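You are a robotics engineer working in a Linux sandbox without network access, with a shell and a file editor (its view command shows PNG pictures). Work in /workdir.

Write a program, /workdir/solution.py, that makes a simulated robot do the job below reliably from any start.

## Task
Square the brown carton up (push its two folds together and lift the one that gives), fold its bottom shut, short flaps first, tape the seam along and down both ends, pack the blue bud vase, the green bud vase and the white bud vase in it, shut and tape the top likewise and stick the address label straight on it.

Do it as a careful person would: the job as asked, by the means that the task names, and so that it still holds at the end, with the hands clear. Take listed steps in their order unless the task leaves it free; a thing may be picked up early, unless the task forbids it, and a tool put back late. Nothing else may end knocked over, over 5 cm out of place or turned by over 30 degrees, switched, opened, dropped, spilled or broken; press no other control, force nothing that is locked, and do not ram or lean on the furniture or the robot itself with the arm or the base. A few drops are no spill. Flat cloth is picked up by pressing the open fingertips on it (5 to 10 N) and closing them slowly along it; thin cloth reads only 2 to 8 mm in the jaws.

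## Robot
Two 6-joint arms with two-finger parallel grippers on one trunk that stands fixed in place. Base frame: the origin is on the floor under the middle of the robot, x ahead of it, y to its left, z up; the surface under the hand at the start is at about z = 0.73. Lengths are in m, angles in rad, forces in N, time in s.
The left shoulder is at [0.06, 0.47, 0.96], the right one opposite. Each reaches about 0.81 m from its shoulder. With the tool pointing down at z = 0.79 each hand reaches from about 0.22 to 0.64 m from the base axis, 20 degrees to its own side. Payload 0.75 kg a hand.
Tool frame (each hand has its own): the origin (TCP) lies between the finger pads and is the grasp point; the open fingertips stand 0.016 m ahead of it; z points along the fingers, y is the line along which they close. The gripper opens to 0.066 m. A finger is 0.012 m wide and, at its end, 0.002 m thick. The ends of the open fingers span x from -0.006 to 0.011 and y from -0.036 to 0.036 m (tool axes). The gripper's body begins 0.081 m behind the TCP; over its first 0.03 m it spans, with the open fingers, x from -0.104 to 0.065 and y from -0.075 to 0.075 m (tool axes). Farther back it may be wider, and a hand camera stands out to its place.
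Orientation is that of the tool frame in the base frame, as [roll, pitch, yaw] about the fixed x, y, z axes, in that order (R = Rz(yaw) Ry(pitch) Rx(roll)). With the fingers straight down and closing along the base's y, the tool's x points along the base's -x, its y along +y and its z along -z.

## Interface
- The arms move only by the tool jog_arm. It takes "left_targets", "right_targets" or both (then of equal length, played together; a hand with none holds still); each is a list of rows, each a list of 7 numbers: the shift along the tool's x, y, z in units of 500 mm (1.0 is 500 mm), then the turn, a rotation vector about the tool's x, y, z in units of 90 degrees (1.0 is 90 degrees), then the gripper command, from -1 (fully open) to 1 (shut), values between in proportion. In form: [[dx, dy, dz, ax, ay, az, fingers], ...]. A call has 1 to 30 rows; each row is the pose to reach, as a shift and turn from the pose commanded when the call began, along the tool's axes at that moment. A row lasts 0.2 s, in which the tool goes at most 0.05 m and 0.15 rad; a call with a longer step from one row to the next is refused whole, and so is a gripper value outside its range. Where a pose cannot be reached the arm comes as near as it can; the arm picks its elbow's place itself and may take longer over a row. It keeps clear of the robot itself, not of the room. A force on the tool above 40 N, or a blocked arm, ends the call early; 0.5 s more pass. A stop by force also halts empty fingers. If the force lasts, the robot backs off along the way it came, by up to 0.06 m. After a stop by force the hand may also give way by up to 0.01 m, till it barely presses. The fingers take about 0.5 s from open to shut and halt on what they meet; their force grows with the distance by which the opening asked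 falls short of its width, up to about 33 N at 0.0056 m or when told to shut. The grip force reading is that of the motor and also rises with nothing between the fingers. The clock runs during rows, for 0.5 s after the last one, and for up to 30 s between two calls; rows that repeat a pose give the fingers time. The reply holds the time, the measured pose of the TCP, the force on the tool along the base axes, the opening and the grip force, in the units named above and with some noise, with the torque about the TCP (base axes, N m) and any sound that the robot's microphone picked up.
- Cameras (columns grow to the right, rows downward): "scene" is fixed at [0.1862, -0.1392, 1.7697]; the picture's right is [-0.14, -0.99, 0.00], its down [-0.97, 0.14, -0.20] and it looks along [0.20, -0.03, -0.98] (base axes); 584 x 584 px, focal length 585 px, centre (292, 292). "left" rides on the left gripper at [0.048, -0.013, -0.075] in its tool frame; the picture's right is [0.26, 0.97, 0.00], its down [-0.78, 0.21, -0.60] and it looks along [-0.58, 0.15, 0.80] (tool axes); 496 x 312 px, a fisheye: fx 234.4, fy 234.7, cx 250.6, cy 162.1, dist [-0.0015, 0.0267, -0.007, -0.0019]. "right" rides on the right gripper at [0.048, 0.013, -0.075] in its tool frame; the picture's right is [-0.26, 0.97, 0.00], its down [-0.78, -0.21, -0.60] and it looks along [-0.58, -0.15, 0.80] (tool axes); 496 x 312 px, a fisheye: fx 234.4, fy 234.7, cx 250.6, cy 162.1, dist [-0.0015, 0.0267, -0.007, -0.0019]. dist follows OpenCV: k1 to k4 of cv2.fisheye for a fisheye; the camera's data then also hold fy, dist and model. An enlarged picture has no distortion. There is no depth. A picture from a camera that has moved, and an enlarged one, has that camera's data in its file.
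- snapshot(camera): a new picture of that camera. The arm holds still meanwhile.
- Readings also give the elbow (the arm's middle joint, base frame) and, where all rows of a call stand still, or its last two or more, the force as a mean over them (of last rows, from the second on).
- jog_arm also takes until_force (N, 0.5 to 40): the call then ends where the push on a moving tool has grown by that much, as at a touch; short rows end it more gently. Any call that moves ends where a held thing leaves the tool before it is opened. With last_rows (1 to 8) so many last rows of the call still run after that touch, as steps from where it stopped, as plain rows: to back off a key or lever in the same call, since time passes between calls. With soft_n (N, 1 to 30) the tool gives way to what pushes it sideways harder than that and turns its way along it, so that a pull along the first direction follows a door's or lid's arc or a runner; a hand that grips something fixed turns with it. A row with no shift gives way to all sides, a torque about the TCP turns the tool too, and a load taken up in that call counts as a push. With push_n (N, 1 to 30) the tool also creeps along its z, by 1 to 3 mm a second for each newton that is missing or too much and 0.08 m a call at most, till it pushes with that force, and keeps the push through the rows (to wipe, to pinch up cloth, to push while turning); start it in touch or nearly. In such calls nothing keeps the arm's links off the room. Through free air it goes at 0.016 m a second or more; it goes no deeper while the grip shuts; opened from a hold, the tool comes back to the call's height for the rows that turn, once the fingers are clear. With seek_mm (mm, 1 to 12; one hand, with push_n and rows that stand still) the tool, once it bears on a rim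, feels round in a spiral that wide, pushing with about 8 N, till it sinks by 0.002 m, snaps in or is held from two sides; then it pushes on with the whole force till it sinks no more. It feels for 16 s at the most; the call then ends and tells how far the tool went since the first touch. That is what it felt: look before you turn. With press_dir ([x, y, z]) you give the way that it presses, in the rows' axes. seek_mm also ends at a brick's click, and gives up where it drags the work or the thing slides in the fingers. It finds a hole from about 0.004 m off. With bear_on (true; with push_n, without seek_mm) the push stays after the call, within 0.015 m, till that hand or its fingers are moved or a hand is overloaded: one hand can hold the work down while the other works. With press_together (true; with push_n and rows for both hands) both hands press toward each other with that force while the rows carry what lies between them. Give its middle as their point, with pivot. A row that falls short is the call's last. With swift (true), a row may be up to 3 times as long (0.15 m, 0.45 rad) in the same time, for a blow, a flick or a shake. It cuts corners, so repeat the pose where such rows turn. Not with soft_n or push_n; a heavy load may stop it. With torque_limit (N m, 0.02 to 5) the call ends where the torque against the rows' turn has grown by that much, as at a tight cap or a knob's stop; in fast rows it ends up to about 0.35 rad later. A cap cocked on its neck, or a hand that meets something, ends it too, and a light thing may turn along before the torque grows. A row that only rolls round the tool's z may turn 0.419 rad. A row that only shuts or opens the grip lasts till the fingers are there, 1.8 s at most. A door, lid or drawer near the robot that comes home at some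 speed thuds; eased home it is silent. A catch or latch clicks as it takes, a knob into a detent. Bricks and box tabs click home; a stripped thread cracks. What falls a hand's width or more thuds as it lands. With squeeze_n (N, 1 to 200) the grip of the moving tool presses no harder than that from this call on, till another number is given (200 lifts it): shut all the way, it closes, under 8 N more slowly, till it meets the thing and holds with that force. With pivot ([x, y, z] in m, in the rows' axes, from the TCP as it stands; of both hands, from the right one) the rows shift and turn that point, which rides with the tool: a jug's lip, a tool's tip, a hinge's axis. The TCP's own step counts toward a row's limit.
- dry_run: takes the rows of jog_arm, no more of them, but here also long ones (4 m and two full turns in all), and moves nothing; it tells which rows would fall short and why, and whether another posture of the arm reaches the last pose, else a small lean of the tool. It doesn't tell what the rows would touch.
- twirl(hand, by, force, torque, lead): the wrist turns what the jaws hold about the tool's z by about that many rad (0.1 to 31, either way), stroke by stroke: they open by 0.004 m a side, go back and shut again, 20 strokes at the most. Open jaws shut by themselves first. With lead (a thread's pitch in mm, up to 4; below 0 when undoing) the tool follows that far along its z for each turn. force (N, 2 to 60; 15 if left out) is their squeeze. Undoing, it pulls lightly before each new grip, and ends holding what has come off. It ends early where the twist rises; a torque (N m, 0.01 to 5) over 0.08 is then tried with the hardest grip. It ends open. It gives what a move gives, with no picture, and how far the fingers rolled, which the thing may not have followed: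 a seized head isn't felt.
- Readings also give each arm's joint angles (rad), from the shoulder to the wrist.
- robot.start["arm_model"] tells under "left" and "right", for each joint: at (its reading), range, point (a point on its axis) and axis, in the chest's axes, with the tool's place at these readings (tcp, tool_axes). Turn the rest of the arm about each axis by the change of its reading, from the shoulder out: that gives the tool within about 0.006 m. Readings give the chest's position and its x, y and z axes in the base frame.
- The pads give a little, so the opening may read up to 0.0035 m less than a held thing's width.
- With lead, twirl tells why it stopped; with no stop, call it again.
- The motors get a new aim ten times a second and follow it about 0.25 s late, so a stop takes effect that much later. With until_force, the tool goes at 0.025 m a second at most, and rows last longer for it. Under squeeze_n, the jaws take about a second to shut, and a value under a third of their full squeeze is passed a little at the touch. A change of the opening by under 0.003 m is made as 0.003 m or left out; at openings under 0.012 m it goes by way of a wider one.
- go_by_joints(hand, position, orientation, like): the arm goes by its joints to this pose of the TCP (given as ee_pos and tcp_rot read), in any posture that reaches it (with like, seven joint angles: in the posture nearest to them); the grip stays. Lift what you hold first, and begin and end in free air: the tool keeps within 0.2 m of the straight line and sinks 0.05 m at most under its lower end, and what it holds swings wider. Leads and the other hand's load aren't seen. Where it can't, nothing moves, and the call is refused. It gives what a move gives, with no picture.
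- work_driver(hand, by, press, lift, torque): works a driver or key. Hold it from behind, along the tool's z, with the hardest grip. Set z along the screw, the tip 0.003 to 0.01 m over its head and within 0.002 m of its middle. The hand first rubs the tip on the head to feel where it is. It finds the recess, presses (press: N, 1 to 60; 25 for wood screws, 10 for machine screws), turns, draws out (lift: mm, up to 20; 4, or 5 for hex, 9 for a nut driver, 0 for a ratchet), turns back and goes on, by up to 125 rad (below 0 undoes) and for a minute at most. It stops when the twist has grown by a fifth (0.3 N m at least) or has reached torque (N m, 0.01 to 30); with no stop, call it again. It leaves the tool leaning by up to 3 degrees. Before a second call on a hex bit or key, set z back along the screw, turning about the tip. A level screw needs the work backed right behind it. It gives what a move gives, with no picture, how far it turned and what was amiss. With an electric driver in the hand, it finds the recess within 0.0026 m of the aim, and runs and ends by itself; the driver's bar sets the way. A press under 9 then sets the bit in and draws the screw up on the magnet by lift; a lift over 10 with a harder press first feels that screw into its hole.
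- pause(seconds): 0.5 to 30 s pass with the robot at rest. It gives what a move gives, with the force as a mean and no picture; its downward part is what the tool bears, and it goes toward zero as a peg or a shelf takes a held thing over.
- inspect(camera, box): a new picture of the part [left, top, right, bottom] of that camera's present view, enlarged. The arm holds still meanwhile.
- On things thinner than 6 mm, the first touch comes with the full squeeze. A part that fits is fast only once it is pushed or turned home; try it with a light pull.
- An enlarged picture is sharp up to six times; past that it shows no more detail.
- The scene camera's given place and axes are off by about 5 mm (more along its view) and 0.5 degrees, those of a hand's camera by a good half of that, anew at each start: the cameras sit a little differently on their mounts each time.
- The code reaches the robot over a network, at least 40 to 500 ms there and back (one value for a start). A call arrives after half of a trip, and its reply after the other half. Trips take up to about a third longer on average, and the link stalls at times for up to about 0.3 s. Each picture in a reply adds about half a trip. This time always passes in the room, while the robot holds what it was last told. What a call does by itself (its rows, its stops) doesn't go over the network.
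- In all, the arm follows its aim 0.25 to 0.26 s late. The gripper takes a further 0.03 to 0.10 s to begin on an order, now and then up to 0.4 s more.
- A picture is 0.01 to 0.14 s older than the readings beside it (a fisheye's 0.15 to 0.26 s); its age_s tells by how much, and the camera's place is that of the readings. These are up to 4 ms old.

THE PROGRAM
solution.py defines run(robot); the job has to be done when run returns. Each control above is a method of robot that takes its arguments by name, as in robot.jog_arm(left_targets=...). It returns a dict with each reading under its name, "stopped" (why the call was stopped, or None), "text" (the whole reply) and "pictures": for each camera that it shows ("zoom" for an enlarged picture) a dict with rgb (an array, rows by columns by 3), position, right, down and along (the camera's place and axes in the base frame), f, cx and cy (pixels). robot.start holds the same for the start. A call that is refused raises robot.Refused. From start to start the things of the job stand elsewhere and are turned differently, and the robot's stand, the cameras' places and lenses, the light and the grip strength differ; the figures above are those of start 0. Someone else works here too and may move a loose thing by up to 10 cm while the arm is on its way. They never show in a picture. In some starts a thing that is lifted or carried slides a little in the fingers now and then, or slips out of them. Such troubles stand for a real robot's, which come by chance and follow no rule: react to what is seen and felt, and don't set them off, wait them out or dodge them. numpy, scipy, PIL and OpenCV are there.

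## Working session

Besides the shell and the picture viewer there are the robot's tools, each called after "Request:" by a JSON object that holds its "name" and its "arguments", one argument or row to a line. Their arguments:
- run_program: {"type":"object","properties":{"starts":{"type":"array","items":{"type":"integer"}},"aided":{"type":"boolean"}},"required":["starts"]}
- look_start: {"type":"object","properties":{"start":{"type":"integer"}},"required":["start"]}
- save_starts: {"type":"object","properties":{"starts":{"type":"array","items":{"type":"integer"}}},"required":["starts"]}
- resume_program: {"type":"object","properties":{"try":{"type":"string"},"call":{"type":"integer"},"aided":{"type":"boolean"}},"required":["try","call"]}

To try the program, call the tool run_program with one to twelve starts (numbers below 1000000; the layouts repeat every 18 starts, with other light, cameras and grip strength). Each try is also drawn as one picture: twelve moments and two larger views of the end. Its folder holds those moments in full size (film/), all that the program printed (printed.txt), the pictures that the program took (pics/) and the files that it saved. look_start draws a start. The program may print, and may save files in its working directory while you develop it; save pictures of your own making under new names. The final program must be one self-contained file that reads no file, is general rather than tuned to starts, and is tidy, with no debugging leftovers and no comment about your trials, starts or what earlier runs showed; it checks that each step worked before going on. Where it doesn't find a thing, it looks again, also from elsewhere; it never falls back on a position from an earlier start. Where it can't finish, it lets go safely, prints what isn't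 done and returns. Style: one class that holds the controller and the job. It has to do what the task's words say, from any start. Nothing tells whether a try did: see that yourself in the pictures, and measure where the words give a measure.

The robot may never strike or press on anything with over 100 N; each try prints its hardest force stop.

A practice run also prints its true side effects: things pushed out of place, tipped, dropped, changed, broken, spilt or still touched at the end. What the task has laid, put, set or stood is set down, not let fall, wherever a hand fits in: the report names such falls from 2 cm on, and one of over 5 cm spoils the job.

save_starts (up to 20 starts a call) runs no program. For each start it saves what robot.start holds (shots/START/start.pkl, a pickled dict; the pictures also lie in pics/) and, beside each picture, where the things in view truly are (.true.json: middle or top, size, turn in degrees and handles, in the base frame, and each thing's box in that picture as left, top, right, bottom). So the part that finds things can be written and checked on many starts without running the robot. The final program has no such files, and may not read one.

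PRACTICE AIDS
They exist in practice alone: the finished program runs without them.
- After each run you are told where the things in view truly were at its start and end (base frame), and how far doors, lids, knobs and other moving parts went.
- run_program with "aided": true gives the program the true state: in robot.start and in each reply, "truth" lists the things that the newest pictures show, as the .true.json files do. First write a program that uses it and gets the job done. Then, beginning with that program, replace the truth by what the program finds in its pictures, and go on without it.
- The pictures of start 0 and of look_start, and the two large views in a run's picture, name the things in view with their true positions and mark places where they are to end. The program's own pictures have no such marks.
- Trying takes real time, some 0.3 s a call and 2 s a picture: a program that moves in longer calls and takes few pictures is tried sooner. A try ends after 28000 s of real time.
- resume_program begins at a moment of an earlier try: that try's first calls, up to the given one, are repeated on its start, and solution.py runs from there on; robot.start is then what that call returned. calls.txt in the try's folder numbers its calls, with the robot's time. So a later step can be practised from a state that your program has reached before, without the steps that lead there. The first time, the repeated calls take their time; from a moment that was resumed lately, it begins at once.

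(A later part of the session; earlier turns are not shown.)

```bash
cd /workdir/src; cat 3_vision.py 4_calibration.py 7_find.py
```

```text
# ---------------------------------------------------------------- pictures

def project(view, points):
    d = points - view['position']
    x, y, z = d @ view['right'], d @ view['down'], d @ view['along']
    if view.get('model') == 'fisheye':
        r = np.hypot(x, y) + 1e-12
        angle = np.arctan2(r, z)
        scale = angle * np.polyval([*view['dist'][::-1], 1], np.minimum(angle, 1.3) ** 2) / r
    else:
        scale = 1 / np.maximum(z, 1e-3)
    return np.stack([view['cx'] + view['f'] * x * scale, view['cy'] + view.get('fy', view['f']) * y * scale], axis=-1)


def moved(view, T):
    """The view with its camera carried along by the motion T."""
    axes = {name: T[:3, :3] @ view[name] for name in ('right', 'down', 'along')}
    return dict(view, position=apply(T, view['position']), **axes)


def sample(image, pixels):
    """Values of a one-channel image at these pixels; NaN outside it."""
    flat = np.asarray(pixels, np.float32).reshape(-1, 2) - 0.5
    padded = np.resize(flat, (len(flat) // 1000 + 1, 1000, 2))
    values = cv2.remap(image, padded, None, cv2.INTER_LINEAR, borderMode=cv2.BORDER_CONSTANT, borderValue=np.nan)
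    return values.ravel()[:len(flat)].reshape(np.shape(pixels)[:-1])


def colours_at(view, points):
    pixels = project(view, points)
    return np.stack([sample(view['rgb'][..., k].astype(np.float32), pixels) for k in range(3)], axis=1) + 4


def table_colour(view):
    """The colour that the bare table has in a camera, scaled to a mean of one; None where it shows too little of it."""
    colours = colours_at(view, grid(np.linspace(0.3, 0.6, 30), np.linspace(-0.7, 0.15, 70), [TABLE]))
    colours = colours[np.isfinite(colours[:, 0]) & (colours.max(axis=1) < 255) & (colours.min(axis=1) > 60)]
    if len(colours) < 100:
        return None
    colours = colours[colours[:, 2] > 0.85 * np.percentile(colours[:, 2], 95)]
    return np.median(colours / colours.mean(axis=1, keepdims=True), axis=0)


def tint_maps(rgb, white):
    """For each colour of the job, how much of it each pixel has, from 0 to 1; NaN on the dark grey robot."""
    image = (cv2.GaussianBlur(rgb.astype(np.float32), (0, 0), 0.7) + 4) / white.astype(np.float32)
    r, g, b = np.log(image).transpose(2, 0, 1)
    light = image.mean(axis=2) / np.percentile(image.mean(axis=2), 92)
    grey = (light < 0.45) & (r - b < 0.13) & (np.abs(g - r) < 0.25) & (b - g < 0.35)
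    robot = cv2.dilate(cv2.morphologyEx(grey.astype(np.uint8), cv2.MORPH_OPEN, np.ones((3, 3))), np.ones((5, 5))) > 0
    maps = {'brown': (r - b) / 0.34, 'wood': (r - b) / 0.17, 'red': (r - g - 0.45) / 0.45, 'tape': (r - b - 0.5) / 0.35,
            'blue': (b - r - 0.15) / 0.5, 'green': (g - r - 0.08) / 0.25}
    maps = {name: np.where(robot & (name in ('brown', 'wood')), np.nan, np.clip(value, 0, 1)).astype(np.float32)
            for name, value in maps.items()}
    maps['wood'] -= np.clip((r - b - 0.24) / 0.08, 0, 1)
    plain = np.clip(1 - (np.abs(r - b + 0.1) - 0.12) / 0.22, 0, 1) * np.clip((0.25 - g + r) / 0.15, 0, 1)
    maps['white'] = (plain * np.clip((light - 0.25) / 0.2, 0, 1)).astype(np.float32)
    maps['navy'] = (np.clip((b - r - 0.1) / 0.12, 0, 1) * np.clip((0.6 - light) / 0.2, 0, 1)).astype(np.float32)
    maps['paper'] = (plain * np.clip((light - 0.15) / 0.7, 0, 1)).astype(np.float32)
    return maps


def rim(view, solid):
    """Indices of a convex solid's corners along its outline in a view."""
    rays = solid - view['position']
    axis = unit(rays.mean(axis=0))
    across = unit(np.cross(axis, view['down']))
    plane = rays @ np.array([across, np.cross(axis, across)]).T / np.maximum(rays @ axis, 1e-3)[:, None]
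    return cv2.convexHull((1000 * plane).astype(np.float32), returnPoints=False).ravel()


def outline(view, solids, spacing):
    """Spots on the joint outline of solids: weights on their corners, pixels and outward normals."""
    corners, first = np.vstack(solids), 0
    cover = np.zeros((2 * view['rgb'].shape[0], 2 * view['rgb'].shape[1]), np.uint8)
    weights, pixels, normals = [], [], []
    for solid in solids:
        ring = rim(view, solid) + first
        ends, first = np.roll(ring, -1), first + len(solid)
        lengths = norm(corners[ends] - corners[ring])
        counts = np.ceil(lengths / spacing).astype(int)
        edge = np.repeat(np.arange(len(ring)), counts)
        part = np.concatenate([(np.arange(n) + 0.5) / n for n in counts])
        spots = np.zeros((len(edge), len(corners)))
        spots[np.arange(len(edge)), ring[edge]], spots[np.arange(len(edge)), ends[edge]] = 1 - part, part
        at = project(view, spots @ corners)
        tangent = unit(project(view, spots @ corners + 0.01 * (corners[ends] - corners[ring])[edge]) - at)
        normal = tangent[:, ::-1] * [1, -1]
        normal *= np.sign(np.sum((at - at.mean(axis=0)) * normal))
        hull = cv2.convexHull(np.clip(2 * np.vstack([at, project(view, corners[ring])]), -4e3, 4e3).astype(np.int32))
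        cv2.fillConvexPoly(cover, hull, 1)
        long = lengths[edge] > min(0.005, lengths.max() / 2)
        weights, pixels, normals = weights + [spots[long]], pixels + [at[long]], normals + [normal[long]]
    weights, pixels, normals = np.vstack(weights), np.vstack(pixels), np.vstack(normals)
    cover = cover.astype(np.float32)
    bare = (sample(cover, 2 * (pixels + 1.5 * normals)) < 0.5) & (sample(cover, 2 * (pixels + 4 * normals)) < 0.5)
    return weights[bare], pixels[bare], normals[bare]


def find_edges(view, tint, solids, reach, spacing=0.008):
    """Where the tint really ends, within reach (m) of each outline spot; also the share of spots in view that found it."""
    weights, pixels, normals = outline(view, solids, spacing)
    span = np.clip(reach * view['f'] / norm(np.vstack(solids).mean(axis=0) - view['position']), 2, 40)
    steps = np.arange(-span, span + 0.1, 0.25)
    line = pixels[:, None] + steps[None, :, None] * normals[:, None]
    image, side = view['maps'][tint], 1.5 * normals[:, None]
    drop = sample(image, line - side) - sample(image, line + side)
    seen = np.isfinite(drop[:, len(steps) // 2])
    drop = np.nan_to_num(drop)
    best = (drop * (1 - 0.4 * np.abs(steps) / span)).argmax(axis=1)
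    near = drop * (np.abs(steps - steps[best][:, None]) <= 2)
    peak = np.maximum(near - 0.6 * near.max(axis=1, keepdims=True), 0) + 1e-9
    found = pixels + (peak @ steps / peak.sum(axis=1))[:, None] * normals
    good = seen & (near.max(axis=1) > 0.3)
    return {'weights': weights[good], 'pixels': found[good], 'normals': normals[good], 'seen': int(seen.sum())}


def edge_errors(view, corners, edges):
    """How far (mm) the outline lies from the edges found."""
    points = edges['weights'] @ corners
    pixels = np.sum((project(view, points) - edges['pixels']) * edges['normals'], axis=1)
    return pixels * norm(points - view['position']) * 1000 / view['f']


def refine(views, tint, shape, guess, spread, reaches=(0.012, 0.006, 0.003)):
    """Fits a shape's numbers to its outline in the views. Gives them, the share of the outline that fits and its spots."""
    guess, spread = np.asarray(guess, float), np.asarray(spread, float)
    p = guess
    for reach in reaches:
        edges = [find_edges(view, tint, shape(p), reach) for view in views]

        def errors(numbers):
            corners = np.vstack(shape(numbers))
            return np.concatenate([edge_errors(view, corners, found) for view, found in zip(views, edges)]
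                                  + [3 * (numbers - guess) / spread])

        fit = least_squares(errors, p, x_scale=spread, loss='cauchy', f_scale=250 * reach, max_nfev=10)
        p = fit.x
    hits = int(np.sum(np.abs(fit.fun[:-len(p)]) < 2))
    return p, hits / max(1, sum(found['seen'] for found in edges)), hits


def seek(views, tint, shape, guess, reach, turns, cell=0.004):
    """Tries a shape at every place within reach of a guess (x, y, yaw, ...) and every turn; gives the best and its score."""
    guess = np.asarray(guess, float)
    corners = np.vstack(shape(guess))
    height, band = corners[:, 2].mean(), max(3, round(0.02 / cell)) | 1
    half = int((1.5 * norm(corners[:, :2] - guess[:2]).max() + 0.03) / cell)
    slack = int(reach / cell)
    axis = np.arange(-half - slack, half + slack + 1) * cell
    plane = np.stack(np.broadcast_arrays(guess[0] + axis, guess[1] + axis[:, None], height), axis=-1)
    images = [np.nan_to_num(2 * sample(view['maps'][tint], project(view, plane)) - 1) for view in views]
    best = (-np.inf, guess)
    for turn in turns:
        p = guess + turn * (np.arange(len(guess)) == 2)
        score, solids = 0, shape(p)
        for view, image in zip(views, images):
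            inside = np.zeros((2 * half + 1, 2 * half + 1), np.uint8)
            for solid in solids:
                rays = solid - view['position']
                hit = view['position'] + rays * ((height - view['position'][2]) / np.minimum(rays[:, 2:], -0.02))
                cv2.fillConvexPoly(inside, cv2.convexHull(np.round((hit[:, :2] - guess[:2]) / cell + half).astype(np.int32)), 1)
            kernel = np.ones((band, band))
            core, around = inside.astype(np.float32), (cv2.dilate(inside, kernel) - inside).astype(np.float32)
            core -= 0.7 * cv2.erode(inside, kernel)
            score = score + cv2.matchTemplate(image, core / core.sum() - around / max(around.sum(), 1), cv2.TM_CCORR) / 2
        _, top, _, spot = cv2.minMaxLoc(score / len(views))
        if top > best[0]:
            p[:2] += (np.array(spot) - slack) * cell
            best = (top, p)
    return best[1], best[0]


def seen_mean(values):
    """Each row's mean over the values that were in view; NaN where under a third were."""
    seen = np.isfinite(values).sum(axis=1)
    return np.where(3 * seen >= values.shape[1], np.nansum(values, axis=1) / np.maximum(seen, 1), np.nan)


def seek_vase(views, colour, centre, reach, height, cell=0.003):
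    """Tries a vase at every place within reach: glaze must show above and the brown sleeve round it. Gives its foot or None."""
    axis = np.arange(-reach, reach + cell / 2, cell)
    feet = grid(centre[0] + axis, centre[1] + axis, [0])
    feet[:, 2] = height(feet)
    glaze = np.vstack([RING[::4] * 0.017 + 0.036 * Z, RING[2::4] * 0.01 + 0.044 * Z])
    scores = []
    for view in views:
        facing = RING[RING @ unit((view['position'] - centre) * [1, 1, 0]) > -0.2]
        sleeve = np.vstack([facing * 0.026 + 0.022 * Z, facing[::2] * 0.0265 + 0.012 * Z])
        inner, outer, brown = (seen_mean(sample(view['maps'][tint], project(view, feet[:, None] + spots)))
                               for tint, spots in ((colour, glaze), (colour, sleeve), ('brown', sleeve)))
        scores.append((inner - outer) * (0.3 + 0.7 * brown))
    scores = np.nansum(scores, axis=0) / np.maximum(np.isfinite(scores).sum(axis=0), min(2, len(views)))
    x, y, z = feet[scores.argmax()]
    spot, share, _ = refine(views, colour, lambda p: vase_shape([*p, z], colour), [x, y], [0.01, 0.01], (0.005, 0.003))
    return np.array([*spot, z]) if scores.max() > 0.35 and share > 0.2 else None


# ---------------------------------------------------------------- calibration

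# What may be off: the scene camera's pose; for each arm its six joint readings and its camera's mount.
ERRORS = {'scene': slice(0, 6), 'left': slice(6, 18), 'right': slice(18, 30)}
ARM_SPREAD = [1.0 * DEG] * 3 + [2.0 * DEG] * 3 + [0.002] * 3 + [0.25 * DEG] * 3
ERROR_SPREAD = np.array([0.004, 0.004, 0.01] + [0.4 * DEG] * 3 + 2 * ARM_SPREAD)
MOUNT = {side: np.array([0.048, 0.013 * SIGN[side], -0.075]) for side in SIDES}


def corrected(view, errors):
    """A view as it was given, with its camera put where it really was."""
    camera, own = view['camera'], errors[ERRORS[view['camera']]]
    if camera == 'scene':
        at = pose(view['position'])
        return moved(view, at @ twist(own) @ inverse(at))
    true, read = (forward(camera, q) @ pose(MOUNT[camera]) for q in (view['q'] + own[:6], view['q']))
    return moved(view, true @ twist(own[6:]) @ inverse(read))


def trace_flat(view, place):
    """The outline of the flat carton in a view whose camera may be several degrees off; None if it doesn't fit."""
    spot, _ = seek([view], 'brown', flat_shape, place, 0.06, np.arange(-9, 10, 3) * DEG, 0.005)
    frame = lying(*spot, FLAT_SKEW)

    def shape(p):
        return placed(frame @ twist(p), FLAT_CARTON)

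    p, share, hits = refine([view], 'brown', shape, np.zeros(6), [0.03] * 3 + [0.1] * 3, (0.016, 0.01, 0.005, 0.003))
    return find_edges(view, 'brown', shape(p), 0.003) if share > 0.5 and hits > 25 else None


def calibrate(sightings, places, errors):
    """Fits the errors and the flat carton's places to sightings (view, number of the place, edges)."""
    def misfit(numbers):
        corners = [np.vstack(flat_shape(place)) for place in numbers[30:].reshape(-1, 3)]
        outlines = [edge_errors(corrected(view, numbers), corners[k], edges) for view, k, edges in sightings]
        damped = [np.arctan(e) * np.sqrt(25 / max(len(e), 25)) / 0.6 + 0.1 * e for e in outlines]
        return np.concatenate(damped + [numbers[:30] / ERROR_SPREAD])

    scale = np.concatenate([ERROR_SPREAD, np.tile([0.01, 0.01, 0.03], len(places))])
    numbers = np.concatenate([errors, np.ravel(places)])
    numbers = least_squares(misfit, numbers, x_scale=scale, max_nfev=25).x
    return numbers[:30], list(numbers[30:].reshape(-1, 3))


    # ------------------------------------------------------------ finding things

    def find_flat(self, guess=(0.42, -0.22, -np.pi / 2), reach=0.28):
        """Place of the flat carton, and the scene view that shows it."""
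        self.scene = self.snapshot('scene')
        place, score = seek(self.true(self.scene), 'brown', flat_shape, guess, reach, np.arange(-90, 90, 4) * DEG, 0.006)
        view = self.zoom([*place[:2], TABLE], 0.24)
        place, share, _ = refine(self.true(view), 'brown', flat_shape, place, [0.02, 0.02, 0.1])
        if score < 0.2 or share < 0.4:
            raise Trouble('the flat carton was not found')
        return place, view

    def measure_flat(self, count):
        """Finds the flat carton and calibrates the arms and cameras on it. Gives its place."""
        self.park()
        place, view = self.find_flat()
        for _ in range(3):
            views, first = [view], place
            for side in SIDES:
                views += self.tour(side, [*place[:2], TABLE], 0.34, count)
                self.park(side)
            place, view = self.find_flat(first, 0.14)
            if norm(place[:2] - first[:2]) < 0.003 and abs(place[2] - first[2]) < DEG:
                break
        else:
            raise Trouble('the flat carton does not keep still')
        traced = [(view, len(self.places), trace_flat(*self.true(view), place)) for view in views]
        self.sightings += [sighting for sighting in traced if sighting[2] is not None]
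        if min(sum(view['camera'] == side for view, _, _ in self.sightings) for side in SIDES) < 3:
            raise Trouble('the hands did not see enough of the flat carton')
        self.errors, self.places = calibrate(self.sightings, self.places + [place], self.errors)
        return self.places[-1]

    def search(self, what, side, centre, distance, fit):
        """Looks at a region with the scene camera and with a hand from one place after another, till the fit succeeds."""
        views = [self.zoom(centre, 0.25)]
        for view in self.tour(side, centre, distance, 4, (60, 72, 85)):
            views.append(view)
            found = fit(self.true(*views))
            if found is not None:
                return found
        raise Trouble(what + ' was not found')

    def ground(self, points):
        """Height of what a vase would stand on at these points."""
        over_board = block_distance(board_blocks(self.board)[0], points * [1, 1, 0] + BOARD_TOP * Z) < 0.001
        return np.where(over_board, BOARD_TOP, TABLE)

    def note_vase(self, colour, foot):
        self.vases[colour], self.blocks[colour] = foot, vase_blocks(foot)

    def find_vases(self, colours):
        """Finds the board and the vases that are still to be packed."""
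        def fit(views):
            board, score = seek(views, 'wood', board_shape, [0.38, 0.08, 0], 0.22, np.arange(0, 180, 5) * DEG)
            self.board, share, _ = refine(views, 'wood', board_shape, board, [0.02, 0.02, 0.1])
            feet = [seek_vase(views, colour, np.array([*board[:2], BOARD_TOP]), 0.2, self.ground) for colour in colours]
            return feet if score > 0.2 and share > 0.4 and all(foot is not None for foot in feet) else None

        for colour, foot in zip(colours, self.search('a vase', 'left', [0.38, 0.08, BOARD_TOP], 0.32, fit)):
            self.note_vase(colour, foot)
        self.blocks['board'] = board_blocks(self.board)

    def find_label(self):
        def fit(views):
            feeder, _ = seek(views, 'navy', feeder_shape, [0.55, 0.05, 0], 0.25, np.arange(-45, 45, 6) * DEG, 0.005)
            label, score = seek(views, 'paper', label_shape, feeder * [1, 1, 0], 0.045, np.arange(-60, 61, 4) * DEG, 0.003)
            label, share, _ = refine(views, 'paper', label_shape, label, [0.02, 0.02, 0.1], (0.006, 0.003))
            return label if score > 0.18 and share > 0.4 else None

        guess = (0.53, 0.06) if self.label is None else self.label[:2]
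        self.label = self.search('the label', 'left', [*guess, LABEL_Z], 0.28, fit)
        self.blocks['feeder'] = feeder_blocks(self.label)

    def find_gun(self):
        def fit(views):
            gun, score = seek(views, 'red', gun_shape, [0.56, -0.62, 0], 0.22, np.arange(-60, 61, 4) * DEG)
            gun, share, hits = refine(views, 'red', gun_shape, gun, [0.02, 0.02, 0.1])
            return gun if score > 0.2 and share > 0.55 and hits > 40 else None

        self.gun = self.search('the tape gun', 'right', [0.42, -0.58, GUN_Z], 0.36, fit)
        self.blocks['gun'] = gun_blocks(self.gun)

    def note_carton(self, solids, place):
        self.blocks['carton'] = carton_blocks(solids, level(*place[:2], TABLE, place[2]))

    def find_tube(self, guess):
        """Place and skew of the opened carton as it lies, from the scene camera and the right hand."""
        views = [self.zoom([*guess[:2], 0.8], 0.24), *self.tour('right', [*guess[:2], 0.79], 0.36, 2, (35, 50))]
        fits = []
        for skew in np.array([90, 65, 40, 15, 2]) * DEG:
            start = [*(guess[:2] + HALF_W * np.cos(skew) * toward(guess[2])[:2]), guess[2], skew]
            start, _ = seek(self.true(views[0]), 'brown', tube_shape, start, 0.06, np.arange(-20, 21, 4) * DEG, 0.005)
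            fits.append(refine(self.true(*views), 'brown', tube_shape, start, [0.02, 0.02, 0.1, 0.3], (0.02, 0.012, 0.006, 0.003)))
            if fits[-1][1] > 0.7:
                break
        tube, share, _ = max(fits, key=lambda fit: fit[1])
        if share < 0.4:
            raise Trouble('the carton was not found after squaring')
        self.note_carton(tube_shape(tube), tube)
        return tube

    def note_box(self, place, short, long):
        """Notes where the carton is expected to stand, square, with its short and long flaps at these angles."""
        self.box = np.array([*place[:3], np.pi / 2, *np.array([short, long, short, long]) * DEG])
        self.note_carton(box_shape(self.box, self.upright), self.box)

    def fit_box(self, views, guess, reaches=(0.015, 0.008, 0.004, 0.003)):
        spread = [0.02, 0.02, 0.1, 0.05] + [0.15] * 4
        return refine(views, 'brown', lambda p: box_shape(p, self.upright), guess, spread, reaches)[:2]

    def find_box(self):
        """Measures the standing carton near where it is expected, from the scene camera and both hands."""
        self.park()
        centre = standing(self.box, self.upright)[:3, 3] + 0.03 * Z
        views = [self.zoom(centre, 0.25)]
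        guess, _ = seek(self.true(*views), 'brown', lambda p: box_shape(p, self.upright), self.box, 0.12, np.arange(-40, 41, 4) * DEG)
        self.note_carton(box_shape(guess, self.upright), guess)
        for side in SIDES:
            views += self.tour(side, standing(guess, self.upright)[:3, 3], 0.36, 1, (40, 50, 60))
            self.park(side)
        box, share = self.fit_box(self.true(*views), guess)
        self.note('box', box[:2], box[2:] / DEG, share)  # dev
        if share < 0.5:
            raise Trouble('the standing carton was not found')
        self.box = box
        self.note_carton(box_shape(box, self.upright), box)

    def follow_box(self, angles=None):
        """Checks with the scene camera that the carton has shifted little, and gives its frame as it stands now."""
        self.box[4:] = self.box[4:] if angles is None else np.array(angles) * DEG
        view = self.true(self.zoom(standing(self.box, self.upright)[:3, 3], 0.22))
        now, share = self.fit_box(view, self.box, (0.015, 0.008, 0.004))
        self.note('still', (now - self.box)[:2] * 1000, (now - self.box)[2:] / DEG, share)  # dev
        if share < 0.45 or norm(now[:2] - self.box[:2]) > 0.018 or abs(now[2] - self.box[2]) > 8 * DEG:
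            raise Trouble('the carton has been moved')
        self.box[:3] = now[:3]
        return standing(self.box, self.upright)
```

```bash
cd /workdir/src; cat 5_moves.py
```

```text
# ---------------------------------------------------------------- the room, and hand poses for the steps

TABLE_BLOCK = (pose([0.6, 0, TABLE - 0.1]), np.array([0.45, 1.5, 0.1]))
FIXTURES = [(pose([-0.03, 0, 0.7]), np.array([0.202, 0.62, 0.1])),
            (pose([0.06, 0.47, 0.87]), np.array([0.06, 0.06, 0.1])),
            (pose([0.06, -0.47, 0.87]), np.array([0.06, 0.06, 0.1])),
            (pose([0.736, 0, 0.837], spin(1, 29 * DEG)), np.array([0.05, 1.5, 0.15]))]
PARK = {side: postures(side, pose(SHOULDER[side] + 0.25 * toward(SIGN[side] * 1.1) + 0.04 * Z,
                                  tool(SIGN[side] * 1.1, 90)))[0] for side in SIDES}


def viewpoints(side, target, distance, pitches):
    """Easy postures in which a hand's camera has a point in the free upper part of its picture, from farther if need be."""
    found = []
    for stretch, drop in ((1, 0), (1.15, 7), (1.3, 15), (1.45, 22)):
        sight = MOUNT[side] + stretch * distance * unit([-0.36, -0.09 * SIGN[side], 0.93])
        for turn, pitch, roll in itertools.product(range(-60, 61, 20), pitches, range(-135, 181, 45)):
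            R = tool(bearing(target - SHOULDER[side]) + turn * DEG, pitch - drop, roll)
            found += [q for q in postures(side, pose(target - R @ sight, R))[:1] if ease(q) > 0.15 and abs(q[3]) < 1.7]
        if len(found) > 30:
            break
    return np.array(found).reshape(-1, 6)


def spare(points, blocks):
    return min(block_distance(block, points).min() for block in blocks)


def leeway(side, poses, opening, blocks):
    """How much an arm has to spare along poses, among the blocks and in its joints (a radian counts as 0.1 m)."""
    qs = easiest(side, poses)
    if qs is None:
        return -1.0
    return min(0.1 * ease(qs), room(side, qs, blocks, hand_points(side, opening)).min())


def best_of(candidates, margins):
    """The candidate whose least margin is the greatest, and that margin."""
    best = (None, -np.inf)
    for candidate in candidates:
        least = np.inf
        for margin in margins(candidate):
            least = min(least, margin)
            if least <= best[1]:
                break
        else:
            best = (candidate, least)
    return best


# Squaring. The floor frame lies on the table under the lower long wall; x runs from the left fold to the right one.

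def floor_frame(place):
    skew = place[3] if len(place) > 3 else FLAT_SKEW
    return level(*(place[:2] - HALF_W * np.cos(skew) * toward(place[2])[:2]), TABLE, place[2])


def backstop(roll, u, height, pitch=56):
    """The shut left hand behind the left fold."""
    return tip_at([u, 0, height], tool(0, pitch, roll), 0.002)


def backstop_leeway(G, roll, blocks):
    spots = (-0.115, 0.03), (-0.115, 0), (-0.1, 0), (-0.106, 0.011, 46), (-0.125, 0.1)
    return leeway('left', [G @ backstop(roll, *spot) for spot in spots], 0, blocks)


def lifter(u, height, pitch=72):
    """The open right hand with its lower fingertip at the right fold."""
    return tip_at([u, 0, height], tool(np.pi, pitch, 90), 0.002, -WIDE / 2)


def raising(degrees, pitch=72):
    """The right hand on the arc that the right fold takes as the carton opens."""
    radius = 2 * HALF_W - np.interp(degrees, [2, 20], [0, 0.001])
    height = np.interp(degrees, [2, 20], [0.005, CARD]) + radius * np.sin(degrees * DEG)
    return lifter(0.0985 + radius * np.cos(degrees * DEG), height, pitch)


def bending(degrees, gap=0.0):
    """Past square the fold would bite the finger in it, so the other finger goes on, on the upper wall."""
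    spot = [0.033 + 2 * HALF_W * np.cos(degrees * DEG), 0, 2 * CARD + 2 * HALF_W * np.sin(degrees * DEG) + gap]
    return tip_at(spot, tool(np.pi, 96, 90), 0.002, WIDE / 2)


def raising_push(degrees):
    """The push on that fold: against the creases, and along the wall so that the carton neither tips nor slides off."""
    c, s = np.cos(degrees * DEG), np.sin(degrees * DEG)
    across = np.interp(degrees, [2, 25, 70, 128, 135], [0, 3, 5, 6, 8])
    along = np.interp(degrees, [2, 6, 25, 45, 75, 88, 100, 120], [9, 16, 15, 11, 7, 22, 22, 9])
    return across * np.array([-s, 0, c]) - along * np.array([c, 0, s])


def holding(roll, degrees):
    """The left hand's pose and push while the carton opens; it leans back to keep clear of the rising wall."""
    part = np.interp(degrees, [50, 90], [0, 1])
    return (backstop(roll, -0.1015 - 0.003 * part, 0.002 + 0.009 * part, 56 - 10 * part), np.array([4, 0, -1]))


def dragging(place, height):
    """The open right hand upright on the flat carton."""
    return level(*place[:2], TABLE, place[2]) @ tip_at([0.025, 0, height], tool(np.pi / 2, 90))


def pinching(hinge, heading, pitch):
    """The right hand on a long flap that points toward it."""
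    R = tool(heading, pitch, -90)
    return pose(hinge - R[:, 2] * (0.022 + TIP), R)


OPENING_POSES = [lifter(0.255, 0), *map(raising, (20, 45, 70, 90)), *map(bending, (90, 112, 135))]
FLAT_POINTS = grid(np.linspace(-0.165, 0.165, 12), np.linspace(-0.114, 0.114, 9), [0.006])
LEANING_POINTS = grid(np.linspace(0, 0.13, 8), np.linspace(-0.114, 0.114, 11), [0]) @ spin(1, 136 * DEG) + [-0.103, 0, 0]


def squaring_margins(place, site, blocks):
    """Yields the margins (m) that dragging the flat carton from its place to a site and squaring it there would have."""
    G = floor_frame(site)
    yield 0.03 - 0.01 * norm(site[:2] - place[:2]) - 0.002 * abs(site[2] - place[2])
    flat = apply(level(*site[:2], TABLE, site[2]), FLAT_POINTS)
    yield min(flat[:, 0].min() - 0.2, apply(G, [[-0.115, 0, 0], [0.25, 0, 0]])[:, 0].min() - 0.28)
    yield spare(np.vstack([flat, apply(G, LEANING_POINTS)]), blocks)
    yield max(backstop_leeway(G, roll, blocks) for roll in (-90, 90))
    yield leeway('right', [G @ T for T in OPENING_POSES], WIDE, blocks)
    hinge, heading = apply(G, [0, -LONG_H, 0.135]), site[2] + np.pi / 2
    yield leeway('right', [pinching(hinge - toward(heading) * back, heading, 30) for back in (0.05, 0)], WIDE, blocks)
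    way = [spare(apply(level(*p[:2], TABLE, p[2]), FLAT_POINTS), blocks) for p in np.linspace(place, site, 6)]
    yield min(way) if min(way) < way[0] - 0.002 else np.inf


def best_site(ranges, favourite, margins):
    """The site (x, y, yaw) with the best margins, on a grid and then on a finer one round its best."""
    sites = grid(*ranges)
    site, _ = best_of(sites[np.argsort(norm((sites - favourite) * [1, 1, 0.1]))], margins)
    return best_of(site + grid(*[np.array([0, -1, 1, -2, 2]) * (values[1] - values[0]) / 3 for values in ranges]), margins)


def plan_squaring(place, blocks):
    ranges = np.arange(0.34, 0.48, 0.018), np.arange(-0.36, -0.15, 0.018), np.arange(-105, -49, 9) * DEG
    return best_site(ranges, [0.39, -0.28, -1.35], lambda site: squaring_margins(place, site, blocks))




# Flaps, tape and turning over; all in the frame of the standing carton. A waypoint is a pose and a push.

NEAR, FRONT, FAR, BACK = range(4)
STRADDLE, TUCK, TWO_TIPS, CLAMP = 0.034, 0.052, 0.05, 7
WORK_SITE = np.array([0.4, -0.19, 147 * DEG])


def on_flap(flap, degrees, radius, gap):
    """A spot over a flap's outer face, and the push there that bends the flap so far."""
    out, c, s = toward(flap * np.pi / 2), np.cos(degrees * DEG), np.sin(degrees * DEG)
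    half, height, width = (HALF_W, LONG_H, 1) if flap % 2 else (HALF_L, SHORT_H, 0.45)
    face, moment = out * c + Z * s, width * np.interp(degrees, [-30, 0, 25, 90, 135], [-0.22, 0, 0.21, 0.35, 0.45])
    spot = out * (half + CARD / 2) + Z * height + (Z * c - out * s) * radius + face * (CARD / 2 + gap)
    return spot, -face * moment / radius


def spreading(side, degrees):
    """A half open hand astride a long flap, its inner finger on the flap."""
    flap, R = (BACK, tool(np.pi, 45)) if side == 'left' else (FRONT, tool(0, 70))
    spot, push = on_flap(flap, degrees, 0.047, -CARD)
    return tip_at(spot + 0.03 * X, R, y=-STRADDLE / 2), push * (degrees < 0)


def folding_short(side, degrees, gap=0.0):
    flap, R = (NEAR, tool(np.pi, 40)) if side == 'left' else (FAR, tool(0, np.interp(degrees, [0, 90], [62, 85]), 90))
    spot, push = on_flap(flap, degrees, 0.045, gap + 0.0025)
    return tip_at(spot, R), push


def tucking(flap, x, depth, force=0, opening=TUCK):
    """The right hand upright astride an end wall, its inner fingertip on the short flap so far from the middle."""
    return tip_at(toward(flap * np.pi / 2) * (x + opening / 2) + [0, -0.002, SHORT_H - depth], tool(0, 90, 90)), -Z * force


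def folding_long(side, degrees, gap=0.0):
    flap, R = (BACK, tool(135 * DEG, 40)) if side == 'left' else (FRONT, tool(-90 * DEG, 33))
    spot, push = on_flap(flap, degrees, 0.05, gap + 0.003)
    return tip_at(spot + 0.02 * X, R), push


def holding_down(opening, roll, force, y=-0.017, gap=0.0):
    """The left hand with one fingertip on the shut back flap; opened and rolled level, the other is on the front flap."""
    return tip_at([0.02, y, LONG_H + CARD / 2 + gap], tool(135 * DEG, 40, roll), 0.007, opening / 2), -Z * force


def clamping(side, y, z, gap=0.0, force=0):
    """A shut hand on an end wall."""
    R = tool(-192 * DEG, 48) if side == 'left' else tool(-32 * DEG, 50)
    return tip_at([-SIGN[side] * (HALF_L + CARD + gap), y, z], R, -0.001), SIGN[side] * force * X


GUN_GRASP, GUN_OPENING = pose([-0.185, 0.0335, -0.009], tool(0, 51, 180)), 0.053
GUN_POINTS = np.vstack([drum(GUN_HUB, (0.055, -0.028), (0.055, 0.028))[::2], grid((0.012, -0.03), (-0.012, 0.03), (-0.028, 0.028)),
                        grid((-0.2, -0.25, -0.3), (0.022, 0.045), (-0.015, 0.015))])


ROLLER_OUT, ROLLER_UP = HALF_L + CARD + 0.012, CARD / 2 + 0.012


def gun_at(x, height, degrees, y=0.0):
    """The upright gun, its roller so high above the long hinges and its handle so far above the way ahead."""
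    nose = -np.cos(degrees * DEG) * X - np.sin(degrees * DEG) * Z
    return pose([x, y, LONG_H + height], np.column_stack([nose, np.cross(Y, nose), Y]))


TAPE_WAY = [gun_at(-0.135, 0.05, 100, 0.06), gun_at(-0.125, -0.035, 108), gun_at(-0.1, 0.014, 85), gun_at(-0.04, 0.014, 85),
            gun_at(0.02, 0.014, 83), gun_at(0.06, 0.014, 70), gun_at(0.1, 0.014, 55), gun_at(0.116, -0.044, 30)]
CARTON_ROOM = np.vstack([grid(np.linspace(-0.105, 0.105, 7), (-half, half), [height - LONG_H])
                         for half, height in ((0.07, 0.004), (0.08, 0.04), (0.1, 0.075))])
WORK_POSES = {'left': [[spreading('left', 18), spreading('left', -28)],
                       [folding_short('left', 0, 0.03), folding_short('left', 95)],
                       [folding_long('left', -10, 0.02), folding_long('left', 90), holding_down(TWO_TIPS, 0, 0)],
                       [clamping('left', 0, 0.08, 0.03), clamping('left', 0, 0.02, 0.025), clamping('left', 0, 0.02)]],
              'right': [[folding_short('right', 0, 0.03), tucking(FAR, 0.07, -0.05), tucking(NEAR, 0.07, 0.035)],
                        [folding_long('right', -10, 0.02), folding_long('right', 90)],
                        [clamping('right', 0, 0.08, 0.03), clamping('right', 0, 0.02, 0.025), clamping('right', 0, 0.02)]]}


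def work_margins(site, blocks, edge):
    """Yields the margins (m) that the work on the standing carton would have at a site, with the table's edge at x = edge."""
    frames = [standing(site, upright) for upright in (True, False)]
    yield 0.03 - 0.03 * norm(site[:2] - WORK_SITE[:2]) - 0.005 * abs(site[2] - WORK_SITE[2])
    yield apply(frames[0], [HALF_L, HALF_W, 0])[0] - edge + 0.03
    yield spare(apply(frames[0], CARTON_ROOM), blocks)
    for side in SIDES:
        for k, way in enumerate(WORK_POSES[side], 1):
            for frame in frames[:1] if k == len(WORK_POSES[side]) else frames:
                yield leeway(side, carry(frame, way), STRADDLE, blocks)


def plan_work(blocks, edge):
    ranges = np.arange(0.37, 0.45, 0.015), np.arange(-0.26, -0.15, 0.015), np.arange(130, 165, 6) * DEG
    return best_site(ranges, WORK_SITE, lambda site: work_margins(site, blocks, edge))


# Vases. A vase's frame lies in its foot, x toward the heading of the hand that holds it.

NECK_OPENING = 0.046
VASE_POINTS = drum(0 * Z, (VASE_RADIUS, 0), (VASE_RADIUS, 0.03))[::2]
# Where the vases go: close round the middle, so that the short flaps can be bent down past them. With each: the hand's
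# heading and pitches, for its camera to stay inside the flaps, and the side from which the vase is slid into place.
SLOTS = [((-0.021, 0.034), 90, (80, 72, 64), (0.004, -0.007)), ((-0.021, -0.034), -90, (80, 72, 64), (0.004, 0.004)),
         ((0.024, 0.002), -90, (89,), (0.014, 0))]


def on_neck(pitch, back=0.0):
    R = tool(0, pitch)
    return pose(0.0635 * Z - R @ [0.002, 0, 0.008 + back], R)


def vase_frame(foot, heading):
    return level(*foot, heading)


def best_hold(side, foot, pitches, blocks):
    """The heading and pitch with which a hand best takes or leaves a vase, and the margin that it has."""
    def margins(hold):
        yield 0.03 - 0.004 * abs(wrap(hold[0] - ahead)) - 0.0004 * (pitches[0] - hold[1])
        way = [on_neck(hold[1], 0.06), on_neck(hold[1]), raised(on_neck(hold[1]), 0.035)]
        yield leeway(side, carry(vase_frame(foot, hold[0]), way), NECK_OPENING, blocks)

    ahead = bearing(foot - SHOULDER[side])
    return best_of([(ahead + turn * DEG, pitch) for pitch in pitches for turn in (0, 20, -20, 45, -45, 80, -80)], margins)


def packing_way(slot, skew):
    """The vase's frames in the carton's frame, from above the flaps down into its slot."""
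    (x, y), heading, _, (dx, dy) = slot
    floor, turn = CARD - LONG_H, spin(2, (heading + skew) * DEG)
    lean = -np.sign(x) * np.interp(abs(x + dx), [0.02, 0.04], [4, 10]) * DEG
    return [pose([x + dx, y + dy, floor + up], spin(1, lean) @ turn) for up in (0.185, 0.105, 0.05, 0.009)] + [
        pose([x, y, floor + 0.0015], spin(1, -np.sign(x) * 4 * DEG) @ turn)]


def plan_relay(foot, pitch, pitches, board, edge, blocks):
    """A free spot on the board or the table where the left hand can set a vase down for the right one."""
    def margins(spot):
        yield 0.03 - 0.02 * abs(spot[0] - 0.36) - 0.02 * abs(spot[1])
        inside = -block_distance((board[0], BOARD_HALF + Z), spot)
        yield (inside - 0.012) if inside > 0 else min(-inside - 0.02, spot[0] - edge - 0.02)
        yield spare(spot + 0.02 * Z + VASE_POINTS, blocks) - 0.005
        yield best_hold('right', spot, pitches, blocks)[1]
        yield best_hold('left', spot, (pitch,), blocks)[1]

    spots = grid(np.arange(0.3, 0.48, 0.015), np.arange(-0.12, 0.1, 0.015), [TABLE])
    spots[block_distance(board, spots + 0.005 * Z) < 0, 2] = BOARD_TOP
    return best_of(spots[np.argsort(norm(spots[:, :2] - [0.36, 0]))], margins)


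# The label. Its frame lies in its middle, x toward the end that the left hand does not hold.

LABEL_PLACE = level(0, -0.032, LONG_H + CARD / 2, np.pi)
LABEL_OPENING = 0.022


def on_label(skew, pitch, lean, back=0.0, up=0.0):
    """The left hand on the label's end, while the rest leans on the other end. Askew, the hand turns in its pads' plane."""
    tip = spin(1, lean * DEG) @ (-0.068 * X) + spin(1, pitch * DEG) @ (-0.022 * X) + [LABEL_HALF[0] - back, 0, up]
    return tip_at(tip, tool(0, pitch, -90) @ spin(1, skew * DEG))


def peeling_way(skew):
    return [on_label(skew, 28, *spot) for spot in ((0, 0.042, -0.007), (0, 0.002, -0.007), (0,), (20,), (35,), (35, 0.01, 0.03))]


def sticking_way(skew, pitch):
    return [on_label(skew, pitch, *spot) for spot in ((pitch + 7, 0, 0.03), (pitch + 7,), (25,), (12,), (0,), (0, 0.03, 0.014))]


def pressing(x, y, gap=0.0, force=0):
    """The shut right hand on the label."""
    return tip_at([x, y, gap], tool(150 * DEG, 66), -0.001), -Z * force
```

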